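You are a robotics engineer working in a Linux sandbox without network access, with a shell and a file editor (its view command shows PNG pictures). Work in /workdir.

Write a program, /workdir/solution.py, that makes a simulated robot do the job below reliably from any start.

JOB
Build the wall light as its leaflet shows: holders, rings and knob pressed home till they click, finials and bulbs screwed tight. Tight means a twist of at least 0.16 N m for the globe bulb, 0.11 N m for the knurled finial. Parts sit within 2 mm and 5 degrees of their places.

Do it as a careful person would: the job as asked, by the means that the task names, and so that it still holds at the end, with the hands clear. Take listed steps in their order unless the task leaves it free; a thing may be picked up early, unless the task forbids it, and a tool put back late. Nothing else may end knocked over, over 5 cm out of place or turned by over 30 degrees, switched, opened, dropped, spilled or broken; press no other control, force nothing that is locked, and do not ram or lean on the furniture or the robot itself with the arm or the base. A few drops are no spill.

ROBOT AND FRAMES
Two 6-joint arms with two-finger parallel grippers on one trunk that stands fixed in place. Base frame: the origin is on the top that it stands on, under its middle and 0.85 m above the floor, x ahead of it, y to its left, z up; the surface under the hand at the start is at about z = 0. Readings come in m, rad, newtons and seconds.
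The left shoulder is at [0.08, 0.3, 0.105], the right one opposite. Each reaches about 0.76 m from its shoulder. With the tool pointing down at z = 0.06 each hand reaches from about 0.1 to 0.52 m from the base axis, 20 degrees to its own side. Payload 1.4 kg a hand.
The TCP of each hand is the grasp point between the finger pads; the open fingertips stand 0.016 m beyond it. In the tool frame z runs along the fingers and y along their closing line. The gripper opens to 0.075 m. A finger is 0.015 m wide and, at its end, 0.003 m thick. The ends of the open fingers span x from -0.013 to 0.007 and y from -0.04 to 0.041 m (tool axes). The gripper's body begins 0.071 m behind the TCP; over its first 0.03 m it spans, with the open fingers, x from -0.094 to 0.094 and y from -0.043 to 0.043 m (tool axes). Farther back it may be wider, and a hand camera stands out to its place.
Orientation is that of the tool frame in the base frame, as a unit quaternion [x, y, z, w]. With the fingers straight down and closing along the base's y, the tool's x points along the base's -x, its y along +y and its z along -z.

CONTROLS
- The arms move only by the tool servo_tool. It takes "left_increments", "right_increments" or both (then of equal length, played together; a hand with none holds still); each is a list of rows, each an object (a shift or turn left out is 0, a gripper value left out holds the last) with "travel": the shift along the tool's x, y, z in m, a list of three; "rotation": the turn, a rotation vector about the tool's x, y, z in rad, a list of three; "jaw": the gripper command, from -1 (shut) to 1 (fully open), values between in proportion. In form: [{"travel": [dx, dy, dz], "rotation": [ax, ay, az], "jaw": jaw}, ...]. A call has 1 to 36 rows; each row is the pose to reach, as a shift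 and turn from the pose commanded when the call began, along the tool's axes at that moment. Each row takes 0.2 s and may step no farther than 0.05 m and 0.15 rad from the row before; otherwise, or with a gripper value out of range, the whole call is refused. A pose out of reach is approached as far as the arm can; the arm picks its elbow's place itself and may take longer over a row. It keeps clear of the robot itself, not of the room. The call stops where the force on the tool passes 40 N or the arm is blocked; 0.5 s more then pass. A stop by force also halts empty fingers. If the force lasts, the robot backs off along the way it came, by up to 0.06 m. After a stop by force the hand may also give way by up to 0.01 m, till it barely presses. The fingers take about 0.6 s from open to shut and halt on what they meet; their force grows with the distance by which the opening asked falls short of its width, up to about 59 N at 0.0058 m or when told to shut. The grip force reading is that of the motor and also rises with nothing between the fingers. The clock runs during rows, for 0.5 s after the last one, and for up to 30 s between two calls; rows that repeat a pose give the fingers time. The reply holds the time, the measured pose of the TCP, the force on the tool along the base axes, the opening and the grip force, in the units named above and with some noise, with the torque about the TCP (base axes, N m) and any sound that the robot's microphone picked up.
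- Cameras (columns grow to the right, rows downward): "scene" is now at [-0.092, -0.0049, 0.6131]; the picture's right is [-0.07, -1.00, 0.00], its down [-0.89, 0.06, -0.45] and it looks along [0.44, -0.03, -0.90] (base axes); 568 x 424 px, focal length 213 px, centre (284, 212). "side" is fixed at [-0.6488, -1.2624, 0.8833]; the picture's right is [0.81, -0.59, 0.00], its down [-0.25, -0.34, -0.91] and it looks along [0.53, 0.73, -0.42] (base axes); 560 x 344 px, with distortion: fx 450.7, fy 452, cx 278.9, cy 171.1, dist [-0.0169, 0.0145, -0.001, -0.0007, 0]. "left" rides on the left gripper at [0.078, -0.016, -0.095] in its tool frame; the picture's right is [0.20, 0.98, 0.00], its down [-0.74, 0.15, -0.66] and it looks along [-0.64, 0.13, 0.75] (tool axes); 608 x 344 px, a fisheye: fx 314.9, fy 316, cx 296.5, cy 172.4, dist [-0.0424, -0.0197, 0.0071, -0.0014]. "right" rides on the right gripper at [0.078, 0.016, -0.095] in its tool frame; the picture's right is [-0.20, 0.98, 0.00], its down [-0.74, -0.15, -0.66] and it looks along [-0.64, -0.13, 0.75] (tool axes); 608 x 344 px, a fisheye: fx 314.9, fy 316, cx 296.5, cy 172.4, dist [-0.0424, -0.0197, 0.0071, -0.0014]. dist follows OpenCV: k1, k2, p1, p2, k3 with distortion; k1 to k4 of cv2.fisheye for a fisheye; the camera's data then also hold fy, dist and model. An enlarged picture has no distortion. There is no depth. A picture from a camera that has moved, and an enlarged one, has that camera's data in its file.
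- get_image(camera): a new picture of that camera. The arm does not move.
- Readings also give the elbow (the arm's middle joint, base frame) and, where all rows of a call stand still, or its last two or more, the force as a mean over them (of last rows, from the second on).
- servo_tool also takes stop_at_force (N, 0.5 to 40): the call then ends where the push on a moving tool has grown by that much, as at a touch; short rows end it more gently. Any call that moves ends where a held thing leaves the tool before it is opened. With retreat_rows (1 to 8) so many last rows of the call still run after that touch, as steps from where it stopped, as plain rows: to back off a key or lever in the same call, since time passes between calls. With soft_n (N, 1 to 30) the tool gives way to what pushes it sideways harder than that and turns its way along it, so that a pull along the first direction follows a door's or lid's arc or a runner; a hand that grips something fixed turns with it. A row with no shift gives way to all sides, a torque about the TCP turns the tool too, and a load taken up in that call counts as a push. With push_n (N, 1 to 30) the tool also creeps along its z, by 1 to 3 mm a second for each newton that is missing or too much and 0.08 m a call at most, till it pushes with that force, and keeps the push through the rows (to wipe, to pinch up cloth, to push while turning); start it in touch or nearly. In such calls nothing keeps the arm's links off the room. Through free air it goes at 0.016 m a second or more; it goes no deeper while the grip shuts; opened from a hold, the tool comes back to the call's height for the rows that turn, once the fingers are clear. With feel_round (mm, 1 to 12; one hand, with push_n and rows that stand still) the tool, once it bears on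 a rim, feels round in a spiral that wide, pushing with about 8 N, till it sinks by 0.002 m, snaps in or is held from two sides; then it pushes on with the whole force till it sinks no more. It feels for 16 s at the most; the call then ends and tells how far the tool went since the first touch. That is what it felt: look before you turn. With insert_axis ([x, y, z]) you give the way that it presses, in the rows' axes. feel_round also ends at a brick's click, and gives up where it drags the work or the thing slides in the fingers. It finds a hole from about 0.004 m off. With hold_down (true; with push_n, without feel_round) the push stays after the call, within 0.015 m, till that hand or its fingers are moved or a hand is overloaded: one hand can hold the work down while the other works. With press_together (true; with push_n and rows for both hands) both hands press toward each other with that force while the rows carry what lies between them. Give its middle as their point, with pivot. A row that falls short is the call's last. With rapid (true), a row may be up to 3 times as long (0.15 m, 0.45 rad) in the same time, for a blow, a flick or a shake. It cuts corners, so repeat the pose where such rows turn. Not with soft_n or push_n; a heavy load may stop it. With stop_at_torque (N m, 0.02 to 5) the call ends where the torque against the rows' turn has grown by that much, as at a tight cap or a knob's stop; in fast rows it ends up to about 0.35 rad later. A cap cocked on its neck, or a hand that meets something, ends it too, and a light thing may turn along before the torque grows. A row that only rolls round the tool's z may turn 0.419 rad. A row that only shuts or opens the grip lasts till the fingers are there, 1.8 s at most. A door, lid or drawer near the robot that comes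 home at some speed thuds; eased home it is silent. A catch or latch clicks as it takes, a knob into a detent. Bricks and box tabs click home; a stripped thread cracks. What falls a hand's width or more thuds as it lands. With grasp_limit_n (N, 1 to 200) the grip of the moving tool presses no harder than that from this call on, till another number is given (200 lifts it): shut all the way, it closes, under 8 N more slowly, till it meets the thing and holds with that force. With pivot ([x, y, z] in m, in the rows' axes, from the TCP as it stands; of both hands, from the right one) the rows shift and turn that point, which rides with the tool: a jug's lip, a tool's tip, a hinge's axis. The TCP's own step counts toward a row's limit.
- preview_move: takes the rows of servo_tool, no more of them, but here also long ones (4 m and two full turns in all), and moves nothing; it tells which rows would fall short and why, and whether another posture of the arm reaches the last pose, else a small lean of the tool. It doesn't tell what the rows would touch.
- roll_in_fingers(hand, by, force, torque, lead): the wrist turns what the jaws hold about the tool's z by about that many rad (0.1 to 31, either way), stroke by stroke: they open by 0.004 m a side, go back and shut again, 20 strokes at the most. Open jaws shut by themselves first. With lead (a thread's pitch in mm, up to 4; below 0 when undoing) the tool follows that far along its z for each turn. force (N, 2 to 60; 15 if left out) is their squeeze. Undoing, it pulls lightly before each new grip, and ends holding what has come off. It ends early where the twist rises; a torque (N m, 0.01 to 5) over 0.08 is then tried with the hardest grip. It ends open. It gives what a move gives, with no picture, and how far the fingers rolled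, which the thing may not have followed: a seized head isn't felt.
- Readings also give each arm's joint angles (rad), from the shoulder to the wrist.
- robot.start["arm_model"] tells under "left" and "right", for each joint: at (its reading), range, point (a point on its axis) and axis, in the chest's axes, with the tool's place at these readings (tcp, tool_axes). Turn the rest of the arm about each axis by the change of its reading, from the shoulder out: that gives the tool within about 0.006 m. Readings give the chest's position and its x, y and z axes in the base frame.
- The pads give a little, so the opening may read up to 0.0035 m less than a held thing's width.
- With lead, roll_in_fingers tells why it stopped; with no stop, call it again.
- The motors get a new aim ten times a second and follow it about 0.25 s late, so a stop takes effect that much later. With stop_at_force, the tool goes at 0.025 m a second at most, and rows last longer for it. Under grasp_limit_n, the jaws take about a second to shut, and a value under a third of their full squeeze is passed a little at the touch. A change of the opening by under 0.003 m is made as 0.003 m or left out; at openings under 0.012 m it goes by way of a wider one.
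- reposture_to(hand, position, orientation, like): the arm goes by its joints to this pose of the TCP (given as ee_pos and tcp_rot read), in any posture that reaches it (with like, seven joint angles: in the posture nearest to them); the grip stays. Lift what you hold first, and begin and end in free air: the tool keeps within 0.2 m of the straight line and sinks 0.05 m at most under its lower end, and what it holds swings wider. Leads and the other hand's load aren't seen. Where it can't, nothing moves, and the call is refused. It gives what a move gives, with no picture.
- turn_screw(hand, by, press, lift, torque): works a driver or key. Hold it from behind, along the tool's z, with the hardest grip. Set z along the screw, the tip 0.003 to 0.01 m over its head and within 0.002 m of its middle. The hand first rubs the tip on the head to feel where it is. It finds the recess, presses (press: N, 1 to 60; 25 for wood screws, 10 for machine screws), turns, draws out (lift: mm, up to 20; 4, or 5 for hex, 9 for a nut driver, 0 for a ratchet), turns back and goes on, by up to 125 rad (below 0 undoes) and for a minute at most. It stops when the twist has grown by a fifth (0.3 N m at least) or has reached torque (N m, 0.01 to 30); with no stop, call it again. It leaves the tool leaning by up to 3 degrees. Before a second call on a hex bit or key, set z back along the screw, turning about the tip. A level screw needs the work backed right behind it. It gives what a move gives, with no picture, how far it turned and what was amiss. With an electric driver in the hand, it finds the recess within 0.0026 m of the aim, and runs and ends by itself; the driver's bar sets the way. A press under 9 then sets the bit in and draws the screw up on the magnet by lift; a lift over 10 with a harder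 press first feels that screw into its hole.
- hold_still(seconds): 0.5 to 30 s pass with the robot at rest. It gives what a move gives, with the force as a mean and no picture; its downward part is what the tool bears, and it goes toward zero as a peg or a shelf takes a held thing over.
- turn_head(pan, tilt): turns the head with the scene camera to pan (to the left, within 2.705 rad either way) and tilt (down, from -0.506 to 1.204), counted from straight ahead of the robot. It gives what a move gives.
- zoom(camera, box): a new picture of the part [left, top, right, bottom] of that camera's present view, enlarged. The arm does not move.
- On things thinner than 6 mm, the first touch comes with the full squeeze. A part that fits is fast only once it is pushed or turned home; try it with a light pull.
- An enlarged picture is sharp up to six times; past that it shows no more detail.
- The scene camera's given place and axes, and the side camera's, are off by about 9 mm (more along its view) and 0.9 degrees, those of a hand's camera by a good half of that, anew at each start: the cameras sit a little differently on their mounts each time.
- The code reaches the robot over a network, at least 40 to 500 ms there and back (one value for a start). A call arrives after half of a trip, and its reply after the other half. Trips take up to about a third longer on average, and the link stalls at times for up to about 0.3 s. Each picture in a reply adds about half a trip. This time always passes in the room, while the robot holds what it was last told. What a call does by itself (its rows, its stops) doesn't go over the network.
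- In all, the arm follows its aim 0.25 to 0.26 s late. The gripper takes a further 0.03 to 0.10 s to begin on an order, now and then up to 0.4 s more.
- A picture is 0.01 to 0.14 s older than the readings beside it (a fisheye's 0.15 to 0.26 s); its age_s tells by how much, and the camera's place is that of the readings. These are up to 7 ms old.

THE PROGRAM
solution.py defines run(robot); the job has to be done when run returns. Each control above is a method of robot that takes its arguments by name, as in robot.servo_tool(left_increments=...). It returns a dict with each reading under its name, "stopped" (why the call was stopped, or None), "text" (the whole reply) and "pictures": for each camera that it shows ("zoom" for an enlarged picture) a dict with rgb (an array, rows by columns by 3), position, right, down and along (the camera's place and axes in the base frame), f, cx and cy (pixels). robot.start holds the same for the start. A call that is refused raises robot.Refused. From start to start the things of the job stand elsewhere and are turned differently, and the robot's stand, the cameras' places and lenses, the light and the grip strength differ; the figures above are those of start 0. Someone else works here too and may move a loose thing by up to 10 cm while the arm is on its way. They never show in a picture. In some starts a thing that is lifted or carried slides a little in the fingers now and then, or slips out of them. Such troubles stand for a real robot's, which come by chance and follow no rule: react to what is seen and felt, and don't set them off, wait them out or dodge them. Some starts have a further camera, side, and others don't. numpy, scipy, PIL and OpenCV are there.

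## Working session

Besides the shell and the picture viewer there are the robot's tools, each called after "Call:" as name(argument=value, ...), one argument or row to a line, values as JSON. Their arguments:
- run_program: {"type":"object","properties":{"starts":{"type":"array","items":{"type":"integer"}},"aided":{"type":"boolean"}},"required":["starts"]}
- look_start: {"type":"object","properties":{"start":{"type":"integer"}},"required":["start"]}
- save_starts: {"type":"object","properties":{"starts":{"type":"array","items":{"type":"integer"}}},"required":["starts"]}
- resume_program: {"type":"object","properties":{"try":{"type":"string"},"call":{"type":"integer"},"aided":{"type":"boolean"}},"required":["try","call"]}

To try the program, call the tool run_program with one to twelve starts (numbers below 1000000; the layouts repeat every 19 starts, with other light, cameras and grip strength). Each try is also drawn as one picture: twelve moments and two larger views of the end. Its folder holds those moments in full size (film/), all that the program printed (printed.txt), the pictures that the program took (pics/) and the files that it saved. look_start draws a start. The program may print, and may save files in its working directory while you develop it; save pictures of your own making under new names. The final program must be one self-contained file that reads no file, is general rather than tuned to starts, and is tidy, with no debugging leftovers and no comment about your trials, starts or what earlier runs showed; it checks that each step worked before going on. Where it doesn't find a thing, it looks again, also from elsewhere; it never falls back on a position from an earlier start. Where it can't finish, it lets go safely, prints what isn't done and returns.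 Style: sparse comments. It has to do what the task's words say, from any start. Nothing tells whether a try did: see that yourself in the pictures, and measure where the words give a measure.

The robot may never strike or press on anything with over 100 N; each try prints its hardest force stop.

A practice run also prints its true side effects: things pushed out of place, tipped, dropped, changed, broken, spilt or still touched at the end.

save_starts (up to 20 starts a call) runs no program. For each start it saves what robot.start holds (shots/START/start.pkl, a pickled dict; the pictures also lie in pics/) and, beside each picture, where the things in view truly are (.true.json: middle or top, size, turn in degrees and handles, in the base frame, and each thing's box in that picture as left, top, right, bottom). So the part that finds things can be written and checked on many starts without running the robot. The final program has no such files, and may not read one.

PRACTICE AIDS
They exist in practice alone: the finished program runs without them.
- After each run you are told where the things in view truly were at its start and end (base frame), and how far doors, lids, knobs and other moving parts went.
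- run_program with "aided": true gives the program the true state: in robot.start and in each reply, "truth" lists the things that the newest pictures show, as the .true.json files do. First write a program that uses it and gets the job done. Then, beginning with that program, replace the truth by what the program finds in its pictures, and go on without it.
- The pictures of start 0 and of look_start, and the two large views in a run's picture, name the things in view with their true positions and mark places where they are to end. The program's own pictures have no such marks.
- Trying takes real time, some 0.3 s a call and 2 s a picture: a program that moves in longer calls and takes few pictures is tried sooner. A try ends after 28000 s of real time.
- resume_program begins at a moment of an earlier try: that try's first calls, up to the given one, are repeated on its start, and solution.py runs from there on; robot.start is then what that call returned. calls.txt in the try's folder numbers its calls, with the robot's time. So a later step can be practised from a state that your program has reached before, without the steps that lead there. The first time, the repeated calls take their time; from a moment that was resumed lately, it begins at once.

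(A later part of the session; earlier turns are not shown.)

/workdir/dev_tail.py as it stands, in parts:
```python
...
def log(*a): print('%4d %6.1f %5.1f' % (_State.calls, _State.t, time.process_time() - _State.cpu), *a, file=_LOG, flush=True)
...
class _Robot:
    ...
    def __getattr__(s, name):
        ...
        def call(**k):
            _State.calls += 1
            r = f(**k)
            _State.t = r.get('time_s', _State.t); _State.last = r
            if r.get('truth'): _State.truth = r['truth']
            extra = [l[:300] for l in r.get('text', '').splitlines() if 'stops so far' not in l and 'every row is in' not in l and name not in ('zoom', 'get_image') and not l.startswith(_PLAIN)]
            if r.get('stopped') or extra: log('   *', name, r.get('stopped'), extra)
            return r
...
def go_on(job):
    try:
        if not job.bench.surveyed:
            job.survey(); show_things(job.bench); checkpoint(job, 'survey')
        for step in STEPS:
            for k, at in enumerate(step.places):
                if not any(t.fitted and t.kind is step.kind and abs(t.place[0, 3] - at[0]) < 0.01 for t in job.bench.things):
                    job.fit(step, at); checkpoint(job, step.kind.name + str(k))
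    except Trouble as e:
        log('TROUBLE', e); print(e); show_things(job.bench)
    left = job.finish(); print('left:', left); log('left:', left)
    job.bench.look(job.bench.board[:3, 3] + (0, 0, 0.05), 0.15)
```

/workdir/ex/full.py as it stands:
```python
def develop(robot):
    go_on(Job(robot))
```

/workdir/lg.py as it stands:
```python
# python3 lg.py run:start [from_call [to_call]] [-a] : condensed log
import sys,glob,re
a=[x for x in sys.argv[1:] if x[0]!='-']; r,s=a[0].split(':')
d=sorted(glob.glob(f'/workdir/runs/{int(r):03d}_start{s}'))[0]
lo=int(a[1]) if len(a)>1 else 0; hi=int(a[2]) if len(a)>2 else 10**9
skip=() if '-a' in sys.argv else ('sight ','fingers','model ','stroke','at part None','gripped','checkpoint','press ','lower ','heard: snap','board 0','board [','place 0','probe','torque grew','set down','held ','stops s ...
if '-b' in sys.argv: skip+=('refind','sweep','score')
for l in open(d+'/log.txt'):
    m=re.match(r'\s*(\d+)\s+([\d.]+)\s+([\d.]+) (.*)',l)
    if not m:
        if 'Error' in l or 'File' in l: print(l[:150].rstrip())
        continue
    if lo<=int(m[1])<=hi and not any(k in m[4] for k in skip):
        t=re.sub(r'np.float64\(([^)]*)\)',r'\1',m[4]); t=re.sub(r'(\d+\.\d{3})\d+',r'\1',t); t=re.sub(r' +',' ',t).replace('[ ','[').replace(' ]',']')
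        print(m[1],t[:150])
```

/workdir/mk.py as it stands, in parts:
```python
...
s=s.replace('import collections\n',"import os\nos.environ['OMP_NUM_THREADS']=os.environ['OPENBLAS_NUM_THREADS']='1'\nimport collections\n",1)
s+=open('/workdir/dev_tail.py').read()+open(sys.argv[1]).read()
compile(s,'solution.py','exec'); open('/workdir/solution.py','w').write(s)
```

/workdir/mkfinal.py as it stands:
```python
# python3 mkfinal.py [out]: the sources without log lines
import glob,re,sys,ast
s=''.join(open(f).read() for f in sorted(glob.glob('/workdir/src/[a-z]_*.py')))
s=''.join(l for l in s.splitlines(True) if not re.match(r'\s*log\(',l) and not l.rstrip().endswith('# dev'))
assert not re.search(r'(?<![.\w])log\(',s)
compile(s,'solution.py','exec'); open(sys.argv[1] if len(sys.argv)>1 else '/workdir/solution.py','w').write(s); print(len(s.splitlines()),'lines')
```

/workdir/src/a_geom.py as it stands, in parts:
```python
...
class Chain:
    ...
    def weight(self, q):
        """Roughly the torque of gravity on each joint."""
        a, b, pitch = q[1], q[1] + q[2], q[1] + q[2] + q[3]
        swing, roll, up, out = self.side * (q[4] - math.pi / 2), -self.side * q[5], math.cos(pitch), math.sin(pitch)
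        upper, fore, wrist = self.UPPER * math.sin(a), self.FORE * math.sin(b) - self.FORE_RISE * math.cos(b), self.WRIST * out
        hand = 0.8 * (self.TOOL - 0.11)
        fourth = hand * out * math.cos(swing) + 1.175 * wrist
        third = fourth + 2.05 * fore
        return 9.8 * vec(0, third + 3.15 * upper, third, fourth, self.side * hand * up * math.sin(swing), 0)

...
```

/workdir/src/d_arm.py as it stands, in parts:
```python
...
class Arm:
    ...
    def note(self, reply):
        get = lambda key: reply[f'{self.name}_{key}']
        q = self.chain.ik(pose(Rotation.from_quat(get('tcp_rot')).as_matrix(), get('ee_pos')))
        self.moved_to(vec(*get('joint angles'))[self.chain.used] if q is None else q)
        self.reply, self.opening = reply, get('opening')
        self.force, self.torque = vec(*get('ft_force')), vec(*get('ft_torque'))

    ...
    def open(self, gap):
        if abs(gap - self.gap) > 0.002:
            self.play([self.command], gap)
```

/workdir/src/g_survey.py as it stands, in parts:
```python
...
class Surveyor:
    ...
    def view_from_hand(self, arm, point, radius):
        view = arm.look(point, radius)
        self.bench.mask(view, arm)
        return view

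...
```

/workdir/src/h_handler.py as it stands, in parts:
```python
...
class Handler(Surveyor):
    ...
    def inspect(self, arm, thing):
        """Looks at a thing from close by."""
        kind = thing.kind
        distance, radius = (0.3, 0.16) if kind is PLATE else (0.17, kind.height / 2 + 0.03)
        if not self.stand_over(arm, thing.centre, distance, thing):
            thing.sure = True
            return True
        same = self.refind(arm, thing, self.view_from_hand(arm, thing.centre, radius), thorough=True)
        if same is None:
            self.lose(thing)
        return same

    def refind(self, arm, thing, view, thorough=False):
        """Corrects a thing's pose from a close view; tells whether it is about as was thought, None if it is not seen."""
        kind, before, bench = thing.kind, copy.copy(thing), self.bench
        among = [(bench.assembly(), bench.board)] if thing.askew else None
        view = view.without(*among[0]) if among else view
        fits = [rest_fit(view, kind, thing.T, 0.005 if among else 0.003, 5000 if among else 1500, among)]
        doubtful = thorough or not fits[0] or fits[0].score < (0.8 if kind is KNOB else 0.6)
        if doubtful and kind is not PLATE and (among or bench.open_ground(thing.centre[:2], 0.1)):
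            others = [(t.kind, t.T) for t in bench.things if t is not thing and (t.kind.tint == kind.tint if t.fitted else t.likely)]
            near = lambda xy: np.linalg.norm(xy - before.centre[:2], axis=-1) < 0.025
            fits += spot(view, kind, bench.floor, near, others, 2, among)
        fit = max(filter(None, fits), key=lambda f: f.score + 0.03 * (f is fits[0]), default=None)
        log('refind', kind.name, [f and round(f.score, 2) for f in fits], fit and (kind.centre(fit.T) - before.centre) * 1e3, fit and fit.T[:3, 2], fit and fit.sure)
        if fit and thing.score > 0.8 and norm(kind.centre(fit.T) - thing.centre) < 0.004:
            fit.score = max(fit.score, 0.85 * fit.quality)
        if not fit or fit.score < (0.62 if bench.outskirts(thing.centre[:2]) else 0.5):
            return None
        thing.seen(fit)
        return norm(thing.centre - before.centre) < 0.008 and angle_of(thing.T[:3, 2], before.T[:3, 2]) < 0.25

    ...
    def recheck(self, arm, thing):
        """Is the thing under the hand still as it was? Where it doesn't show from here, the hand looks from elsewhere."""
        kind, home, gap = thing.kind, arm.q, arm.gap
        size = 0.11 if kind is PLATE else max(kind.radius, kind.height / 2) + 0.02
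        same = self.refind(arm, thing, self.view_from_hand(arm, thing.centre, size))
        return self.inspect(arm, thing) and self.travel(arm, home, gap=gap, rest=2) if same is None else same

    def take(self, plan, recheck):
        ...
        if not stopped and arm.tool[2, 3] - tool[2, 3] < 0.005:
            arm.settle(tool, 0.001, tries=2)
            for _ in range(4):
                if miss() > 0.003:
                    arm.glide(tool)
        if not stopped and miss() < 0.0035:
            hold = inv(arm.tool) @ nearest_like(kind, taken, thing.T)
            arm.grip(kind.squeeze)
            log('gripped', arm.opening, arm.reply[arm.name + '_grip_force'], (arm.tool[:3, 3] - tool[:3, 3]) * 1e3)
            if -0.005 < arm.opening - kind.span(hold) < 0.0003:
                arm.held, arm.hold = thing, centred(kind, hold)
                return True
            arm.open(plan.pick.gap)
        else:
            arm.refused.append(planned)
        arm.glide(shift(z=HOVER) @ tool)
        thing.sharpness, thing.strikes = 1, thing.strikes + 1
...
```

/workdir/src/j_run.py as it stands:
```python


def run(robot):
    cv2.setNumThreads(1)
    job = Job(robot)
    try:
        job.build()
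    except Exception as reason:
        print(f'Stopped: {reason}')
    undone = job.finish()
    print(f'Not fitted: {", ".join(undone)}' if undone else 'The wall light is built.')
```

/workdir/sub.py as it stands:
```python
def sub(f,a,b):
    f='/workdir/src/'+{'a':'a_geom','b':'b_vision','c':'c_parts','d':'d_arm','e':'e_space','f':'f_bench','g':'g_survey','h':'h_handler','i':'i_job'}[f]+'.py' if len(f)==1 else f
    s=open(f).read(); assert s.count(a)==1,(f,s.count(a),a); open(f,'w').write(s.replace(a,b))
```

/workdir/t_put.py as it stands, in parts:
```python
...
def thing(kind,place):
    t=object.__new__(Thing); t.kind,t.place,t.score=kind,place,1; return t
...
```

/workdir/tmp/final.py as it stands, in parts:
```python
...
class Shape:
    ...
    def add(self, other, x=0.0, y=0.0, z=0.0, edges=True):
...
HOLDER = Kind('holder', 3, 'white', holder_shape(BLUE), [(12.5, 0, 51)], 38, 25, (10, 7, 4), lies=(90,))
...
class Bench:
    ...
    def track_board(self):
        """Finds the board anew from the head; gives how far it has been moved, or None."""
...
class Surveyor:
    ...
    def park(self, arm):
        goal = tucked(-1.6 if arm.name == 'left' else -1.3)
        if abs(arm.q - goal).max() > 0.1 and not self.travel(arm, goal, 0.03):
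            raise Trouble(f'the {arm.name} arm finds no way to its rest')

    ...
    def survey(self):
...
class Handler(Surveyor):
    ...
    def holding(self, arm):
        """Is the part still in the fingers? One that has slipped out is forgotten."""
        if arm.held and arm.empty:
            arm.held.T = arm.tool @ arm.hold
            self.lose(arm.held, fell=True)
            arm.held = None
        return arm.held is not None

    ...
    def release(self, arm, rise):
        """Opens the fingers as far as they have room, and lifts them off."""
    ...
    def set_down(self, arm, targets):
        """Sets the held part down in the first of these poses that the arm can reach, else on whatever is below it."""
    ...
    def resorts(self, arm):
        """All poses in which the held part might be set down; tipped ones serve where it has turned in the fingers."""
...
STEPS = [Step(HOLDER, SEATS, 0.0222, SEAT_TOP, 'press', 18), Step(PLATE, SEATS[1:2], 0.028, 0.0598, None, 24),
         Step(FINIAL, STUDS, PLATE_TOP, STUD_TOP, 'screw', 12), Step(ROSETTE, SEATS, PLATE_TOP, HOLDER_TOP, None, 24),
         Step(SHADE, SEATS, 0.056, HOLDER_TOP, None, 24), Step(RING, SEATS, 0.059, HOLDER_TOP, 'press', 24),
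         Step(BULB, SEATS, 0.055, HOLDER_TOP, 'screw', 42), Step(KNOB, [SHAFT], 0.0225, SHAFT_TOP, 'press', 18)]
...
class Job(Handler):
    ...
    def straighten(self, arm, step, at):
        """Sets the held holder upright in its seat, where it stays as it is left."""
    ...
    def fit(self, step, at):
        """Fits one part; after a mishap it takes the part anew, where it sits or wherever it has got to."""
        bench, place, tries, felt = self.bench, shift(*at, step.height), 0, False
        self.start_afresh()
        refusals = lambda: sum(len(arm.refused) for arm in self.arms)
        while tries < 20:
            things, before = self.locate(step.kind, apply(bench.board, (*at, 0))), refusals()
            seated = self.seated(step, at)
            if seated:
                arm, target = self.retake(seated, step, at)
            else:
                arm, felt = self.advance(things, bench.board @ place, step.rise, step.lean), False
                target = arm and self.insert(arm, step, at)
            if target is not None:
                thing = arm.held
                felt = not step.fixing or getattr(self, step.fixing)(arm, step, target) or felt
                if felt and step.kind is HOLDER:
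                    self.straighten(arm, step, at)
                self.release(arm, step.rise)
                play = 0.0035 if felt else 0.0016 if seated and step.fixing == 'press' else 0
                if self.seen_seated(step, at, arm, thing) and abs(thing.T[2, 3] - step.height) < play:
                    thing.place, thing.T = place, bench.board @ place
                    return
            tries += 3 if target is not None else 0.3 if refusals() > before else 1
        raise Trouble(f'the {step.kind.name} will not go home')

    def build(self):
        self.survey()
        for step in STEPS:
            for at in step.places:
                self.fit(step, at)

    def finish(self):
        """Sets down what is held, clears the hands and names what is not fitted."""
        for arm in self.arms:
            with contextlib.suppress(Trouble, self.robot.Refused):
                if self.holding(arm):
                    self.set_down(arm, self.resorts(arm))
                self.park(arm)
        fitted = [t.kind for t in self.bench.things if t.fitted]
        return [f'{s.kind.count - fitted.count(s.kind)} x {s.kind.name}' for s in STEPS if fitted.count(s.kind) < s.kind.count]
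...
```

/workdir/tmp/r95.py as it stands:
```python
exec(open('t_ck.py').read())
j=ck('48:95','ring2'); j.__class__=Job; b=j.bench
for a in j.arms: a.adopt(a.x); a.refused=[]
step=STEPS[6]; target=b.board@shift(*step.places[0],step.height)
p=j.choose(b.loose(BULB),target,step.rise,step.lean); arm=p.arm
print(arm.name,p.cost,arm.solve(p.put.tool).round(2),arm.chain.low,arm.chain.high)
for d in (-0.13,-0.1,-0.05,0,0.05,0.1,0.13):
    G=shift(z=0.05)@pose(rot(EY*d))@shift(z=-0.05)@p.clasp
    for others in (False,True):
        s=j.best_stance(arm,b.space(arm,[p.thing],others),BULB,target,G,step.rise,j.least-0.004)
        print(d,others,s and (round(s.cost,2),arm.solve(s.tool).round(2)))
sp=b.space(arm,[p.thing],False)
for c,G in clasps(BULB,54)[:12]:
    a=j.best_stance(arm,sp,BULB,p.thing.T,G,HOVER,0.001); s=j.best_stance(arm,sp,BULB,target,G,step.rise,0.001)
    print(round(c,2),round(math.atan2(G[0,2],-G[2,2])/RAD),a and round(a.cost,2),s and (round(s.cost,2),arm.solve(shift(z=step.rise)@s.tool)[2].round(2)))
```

```bash
cd /workdir && python3 lg.py 43:40 | grep -A22 -B3 LOST | cut -c1-160; tail -12 runs/043_start40/log.txt | cut -c1-160
```

```text
246 DONE holder (0.08, 0.013) True
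246 plan plate left direct cost 0.94 [392.87 392.27 13.57] lean 0 0.76 0.072 0.18 0.066 [270.04 112.52 36.] 0.001
248 refind plate [0.86] [-0.63 -1.28 -1.05] [-0. 0. 1.] True
257 LOST plate 0.0 [391.46 377.91 141.04]
259 plan plate left direct cost 0.40 [396.69 393.86 13.53] lean 0 0.22 0.072 0.18 0.066 [270.04 112.52 36.] 0.001
261 refind plate [0.86] [-1.16 -0.32 -0.66] [0. 0.01 1.] True
277 hover [-0.13 0.17 34.02 -1.25 2.76 0.64]
279 wiggle [32.8 26.8] [-0.31 0.51 26.42] [0.4 -0.6 -0.8]
280 wiggle [26.8 16.] [0.69 -0.38 16.93] [-1.4 1.2 -0.2]
285 wiggle [16. -3.] [-1.05 -0.65 0.39] [1.7 -0.6 3.3]
287 release 0.068 0.067
289 DONE plate (0.0, 0.013) True
289 plan finial left direct cost 0.02 [338.83 344.24 27.19] lean 0 0.01 0.034 0.01 0.034 [244.32 143.68 69.] 0.001
291 refind finial [0.78] [-0.79 1.22 1.92] [0. 0. 1.] True
302 sweep -0.799 0.300
449 release 0.029 0.027
451 DONE finial (-0.04, 0.013) True
451 plan finial left cost 4.46 [290.5 510.83 13.82] lean 90 0.10 0.048 0.15 0.048 [360. 394.65 14.57] 0.001
453 refind finial [0.82, 0.83] [-1.37 -2.5 1.15] [-0.99 0.04 0.12] True
455 refind finial [0.92] [0.57 -1.88 0.01] [-0.99 0.03 0.11] True
472 release 0.044 0.044
473 plan finial left cost 2.31 [361.12 394.28 14.57] lean -36 0.52 0.034 0.39 0.034 [320. 214.65 25.] 0.001
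475 refind finial [0.75, 0.75] [-0.27 -0.49 -0.06] [-0.96 -0.26 0.12] True
477 refind finial [0.76] [2.16 1.42 0.96] [-0.96 -0.26 0.1] True
489 release 0.029 0.029
490 plan finial left direct cost 0.03 [318.93 213.82 25.] lean 0 0.00 0.034 0.03 0.034 [295.05 81.79 69.] 0.001
  File "solution.py", line 1899, in refind
    fits += spot(view, kind, bench.floor, near, others, 2, among)
            ~~~~^^^^^^^^^^^^^^^^^^^^^^^^^^^^^^^^^^^^^^^^^^^^^^^^^
  File "solution.py", line 827, in spot
    trials = [(*slide(small, kind.shape, placed(uv, *p), 0.7 * size + 4), p) for p in [(0, 0, 0)] + postures]
                ~~~~~^^^^^^^^^^^^^^^^^^^^^^^^^^^^^^^^^^^^^^^^^^^^^^^^^^^
  File "solution.py", line 743, in slide
    ways = np.round(np.arctan2(trace.normal[pick, 1], trace.normal[pick, 0]) / (math.pi / 8)).astype(int) % 16
                               ~~~~~~~~~~~~^^^^^^^^^
IndexError: index 0 is out of bounds for axis 0 with size 0

1042 2216.9 147.6 end
```

```bash
cd /workdir && cat > t_tq.py <<'E'
import glob,re,collections,numpy as np,sys
D=collections.defaultdict(list)
for f in sorted(glob.glob(sys.argv[1] if len(sys.argv)>1 else 'runs/04[4-8]_*/log.txt')):
    S=[]; z=None
    for l in open(f):
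        w=l.split()
        if len(w)<5: continue
        if w[3]=='stroke':
            b=re.findall(r'\[([^\]]*)\]',l); S.append((int(w[4]),float(b[-1].split()[2]),'torque' in l))
        if w[3]=='place':
            m=re.findall(r'\[([^\]]*)\]',l); z=float(m[0].split(',')[2]) if m else None
        if w[3]=='DONE':
            if w[4] in('finial','bulb'): D[w[4]].append((S[-1][0],S[-1][0]-S[-2][0],S[-2][1],S[-1][1],z,S[-2][2],S[-1][2],f[5:-8],w[0]))
            S=[]
for k,v in D.items():
    print(k,len(v))
    for i,n in enumerate(('turned','last stroke','torque before','torque last','height')): print('  ',n,np.percentile([x[i] for x in v],[0,2,10,50,90,98,100]).round(2))
    print('   stops by torque',sum(x[5] for x in v),sum(x[6] for x in v)); print('   least turned',sorted(v)[:4]); print('   least torque',sorted(v,key=lambda x:max(x[2],x[3]))[:5])
E
python3 t_tq.py
```

```text
finial 68
   turned [2160.   2160.34 2162.   2172.   2182.6  2205.5  2217.  ]
   last stroke [ 2.    2.    3.    3.    7.   10.66 18.  ]
   torque before [-0.11 -0.1  -0.07  0.    0.05  0.07  0.1 ]
   torque last [-0.11 -0.1  -0.05 -0.    0.05  0.08  0.22]
   height [-1.72 -1.7  -1.38 -0.76 -0.1   0.21  0.52]
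   stops by torque 68 67
   least turned [(2160, 3, -0.04, -0.02, -0.99, True, True, '048_start130', '307'), (2160, 4, 0.04, 0.03, -0.09, True, True, '045_start105', '371'), (2161, 3, 0.01, -0.04, -0.29, True, True, '048_start99', '678'), (2162, 3, -0.09, 0.03, -0.61, True, True, '045_start44', '449')]
   least torque [(2172, 7, -0.09, -0.05, -0.95, True, True, '044_start91', '331'), (2214, 5, -0.07, -0.05, -1.07, True, True, '045_start103', '633'), (2182, 7, -0.05, -0.11, -1.57, True, True, '045_start45', '426'), (2179, 4, -0.04, -0.06, -0.77, True, True, '044_start106', '406'), (2164, 3, -0.04, -0.04, -1.41, True, True, '048_start101', '697')]
bulb 90
   turned [1069.   1070.78 1073.   1077.   1082.1  1118.3  1174.  ]
   last stroke [ 2.    2.    2.9   3.    7.    9.22 14.  ]
   torque before [-0.3  -0.23 -0.13 -0.05  0.03  0.1   0.33]
   torque last [-0.33 -0.18 -0.13 -0.04  0.02  0.07  0.14]
   height [-0.31 -0.21  0.02  0.38  0.97  1.23  1.47]
   stops by torque 89 90
   least turned [(1069, 3, -0.08, 0.03, 0.37, True, True, '045_start108', '924'), (1070, 3, -0.05, 0.02, 1.33, True, True, '048_start116', '1220'), (1071, 3, -0.01, -0.13, 0.22, True, True, '048_start129', '918'), (1072, 3, -0.05, -0.06, 0.38, True, True, '044_start91', '1033')]
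   least torque [(1074, 3, -0.27, -0.33, 0.02, True, True, '045_start110', '829'), (1076, 3, -0.22, -0.13, 0.52, True, True, '044_start46', '1053'), (1080, 2, -0.13, -0.17, 0.29, True, True, '045_start104', '1014'), (1075, 3, -0.13, -0.14, 0.05, True, True, '045_start44', '1198'), (1080, 3, -0.22, -0.12, 1.0, True, True, '044_start89', '933')]
```

```bash
cd /workdir && cat > tmp/e4.py <<'E'
exec(open('sub.py').read())
sub('i',"""                felt = not step.fixing or getattr(self, step.fixing)(arm, step, target) or felt
                if felt and step.kind is HOLDER:
                    self.straighten(arm, step, at)
                self.release(arm, step.rise)
""","""                try:
                    felt = not step.fixing or getattr(self, step.fixing)(arm, step, target) or felt
                    if felt and step.kind is HOLDER:
                        self.straighten(arm, step, at)
                finally:
                    self.release(arm, step.rise)
""")
sub('i',"""    def build(self):
        self.survey()
        for step in STEPS:
            for at in step.places:
                self.fit(step, at)

    def finish(self):
        \"\"\"Sets down what is held, clears the hands and names what is not fitted.\"\"\"
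        for arm in self.arms:
            with contextlib.suppress(Trouble, self.robot.Refused):
                if self.holding(arm):
                    self.set_down(arm, self.resorts(arm))
                self.park(arm)
        fitted =""","""    def persist(self, step, at):
        \"\"\"Fits one part; where that fails, it clears the hands, takes stock and tries once more.\"\"\"
        try:
            self.fit(step, at)
        except Exception as reason:
            print(f'Second attempt at the {step.kind.name}: {reason}')
            log('SECOND', traceback.format_exc())
            self.clear_hands()
            self.bench.things = [t for t in self.bench.things if t.fitted or t.likely]
            self.bench.track_board()
            self.fit(step, at)

    def build(self):
        self.survey()
        for step in STEPS:
            for at in step.places:
                self.persist(step, at)

    def clear_hands(self):
        for arm in self.arms:
            with contextlib.suppress(Trouble, self.robot.Refused):
                if self.holding(arm):
                    self.set_down(arm, self.resorts(arm))
                self.park(arm)

    def undone(self):
        fitted =""")
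s=open('src/j_run.py').read().replace("    undone = job.finish()\n","    job.clear_hands()\n    undone = job.undone()\n"); open('src/j_run.py','w').write(s)
s=open('dev_tail.py').read().replace("job.fit(step, at); checkpoint","job.persist(step, at); checkpoint").replace("left = job.finish();","job.clear_hands(); left = job.undone();")
s=s.replace("            if r.get('stopped') or extra: log(","            if 'torque' in (r.get('stopped') or ''): log('twist', k.get('stop_at_torque'), r[next(x for x in k if 'incr' in x)[:-10] + 'ft_torque'][2])\n            if r.get('stopped') or extra: log(")
open('dev_tail.py','w').write(s)
E
python3 tmp/e4.py; cat mk.py; python3 mk.py ex/full.py; grep -n "finish\|start_afresh" solution.py; python3 mkfinal.py tmp/final.py; cat > lint.py <<'E'
# crude check of the final file: unused names, locals and attributes
import ast,sys,collections,builtins
src=open(sys.argv[1]).read(); tree=ast.parse(src)
loads=collections.Counter(n.id for n in ast.walk(tree) if isinstance(n,ast.Name) and isinstance(n.ctx,ast.Load))
attrs=collections.Counter(n.attr for n in ast.walk(tree) if isinstance(n,ast.Attribute) and isinstance(n.ctx,ast.Load))
top=set()
for n in tree.body:
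    if isinstance(n,(ast.FunctionDef,ast.ClassDef)): top.add(n.name)
    elif isinstance(n,(ast.Import,ast.ImportFrom)): top|={a.asname or a.name for a in n.names}
    else: top|={m.id for m in ast.walk(n) if isinstance(m,ast.Name) and isinstance(m.ctx,ast.Store)}
print('unused top',[n for n in top if not loads[n]])
print('unused methods',[(c.name,f.name) for c in tree.body if isinstance(c,ast.ClassDef) for f in c.body if isinstance(f,ast.FunctionDef) and not attrs[f.name] and f.name[0]!='_'])
print('unread attrs',{n.attr for n in ast.walk(tree) if isinstance(n,ast.Attribute) and isinstance(n.ctx,ast.Store) and not attrs[n.attr]})
allst={n.id for n in ast.walk(tree) if isinstance(n,ast.Name) and isinstance(n.ctx,ast.Store)}|{a.arg for a in ast.walk(tree) if isinstance(a,ast.arg)}|{n.name for n in ast.walk(tree) if isinstance(n,(ast.FunctionDef,ast.ExceptHandler))}
print('undefined',[n for n in loads if n not in allst|top and not hasattr(builtins,n)])
for f in ast.walk(tree):
    if isinstance(f,ast.FunctionDef):
        st={n.id for n in ast.walk(f) if isinstance(n,ast.Name) and isinstance(n.ctx,ast.Store)}|{a.arg for a in f.args.args}
        ld={n.id for n in ast.walk(f) if isinstance(n,ast.Name) and isinstance(n.ctx,ast.Load)}
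        u=[n for n in st-ld if n not in('_','self')]
        if u: print('unused local',f.name,f.lineno,u)
print('long lines',sum(len(l)>130 for l in src.splitlines()),max(map(len,src.splitlines())))
E
python3 lint.py tmp/final.py
```

```text
# python3 mk.py experiment.py : builds solution.py = sources + dev harness + experiment
import glob,sys
s=''.join(open(f).read() for f in sorted(glob.glob('/workdir/src/[a-z]_*.py')))
s=s.replace('import collections\n',"import os\nos.environ['OMP_NUM_THREADS']=os.environ['OPENBLAS_NUM_THREADS']='1'\nimport collections\n",1)
s+=open('/workdir/dev_tail.py').read()+open(sys.argv[1]).read()
compile(s,'solution.py','exec'); open('/workdir/solution.py','w').write(s)
2492 lines
unused top ['RED', 'run']
unused methods [('Job', 'press'), ('Job', 'screw')]
unread attrs {'reply'}
undefined []
unused local weight 179 ['roll']
unused local refind 1937 ['arm']
unused local press 2244 ['step']
long lines 14 138
```

```bash
cd /workdir && grep -n "RED" src/*.py | cut -c1-170; cat > tmp/e5.py <<'E'
exec(open('sub.py').read())
sub('a',"swing, roll, up, out = self.side * (q[4] - math.pi / 2), -self.side * q[5], math.cos(pitch), math.sin(pitch)","swing, up, out = self.side * (q[4] - math.pi / 2), math.cos(pitch), math.sin(pitch)")
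sub('h',"def refind(self, arm, thing, view","def refind(self, thing, view")
sub('h',"same = self.refind(arm, thing, self.view_from_hand(arm, thing.centre, radius)","same = self.refind(thing, self.view_from_hand(arm, thing.centre, radius)")
sub('h',"same = self.refind(arm, thing, self.view_from_hand(arm, thing.centre, size))","same = self.refind(thing, self.view_from_hand(arm, thing.centre, size))")
sub('h',"arm.reply[arm.name + '_grip_force']","_State.last[arm.name + '_grip_force']")
sub('d',"        self.reply, self.opening = reply, get('opening')\n        self.force, self.torque = vec","        self.opening, self.force, self.torque = get('opening'), vec")
E
python3 tmp/e5.py; grep -n "self.opening, self.force" src/d_arm.py; head -20 src/a_geom.py
```

```text
src/b_vision.py:5:GREY, BLUE, GREEN, RED = vec(.33, .34, .33), vec(0, 0, 1), vec(0, 1, 0), vec(1, 0, 0)
54:        self.opening, self.force, self.torque = get('opening'), vec(*get('ft_force')), vec(*get('ft_torque'))
"""Builds the three-lamp wall light of the leaflet with a two-armed robot."""
import collections
import contextlib
import copy
import functools
import itertools
import math
import cv2
import numpy as np
from scipy.spatial.transform import Rotation

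EX, EY, EZ = np.eye(3)
RAD = math.pi / 180


# ---------------------------------------------------------------- geometry

def vec(*v):
    return np.array(v, float)
```

```bash
cd /workdir && sed -i 's/^GREY, BLUE, GREEN, RED = vec(.33, .34, .33), vec(0, 0, 1), vec(0, 1, 0), vec(1, 0, 0)/GREY, BLUE, GREEN = vec(.33, .34, .33), vec(0, 0, 1), vec(0, 1, 0)/' src/b_vision.py && python3 mkfinal.py tmp/final.py && python3 lint.py tmp/final.py && python3 mk.py ex/full.py && python3 tmp/r95.py | head -1 && cp -r src tmp/src_bak12
```

```text
2491 lines
unused top ['run']
unused methods [('Job', 'press'), ('Job', 'screw')]
unread attrs set()
undefined []
unused local press 2243 ['step']
long lines 14 138
right 0.6762377886472593 [ 0.94  0.54  1.18  0.94  1.55 -0.04] [-2.5831 -1.5359  0.0349 -1.5359  0.0349 -2.0595] [3.0194 2.0595 3.0543 1.5359 3.1067 2.0595]
```

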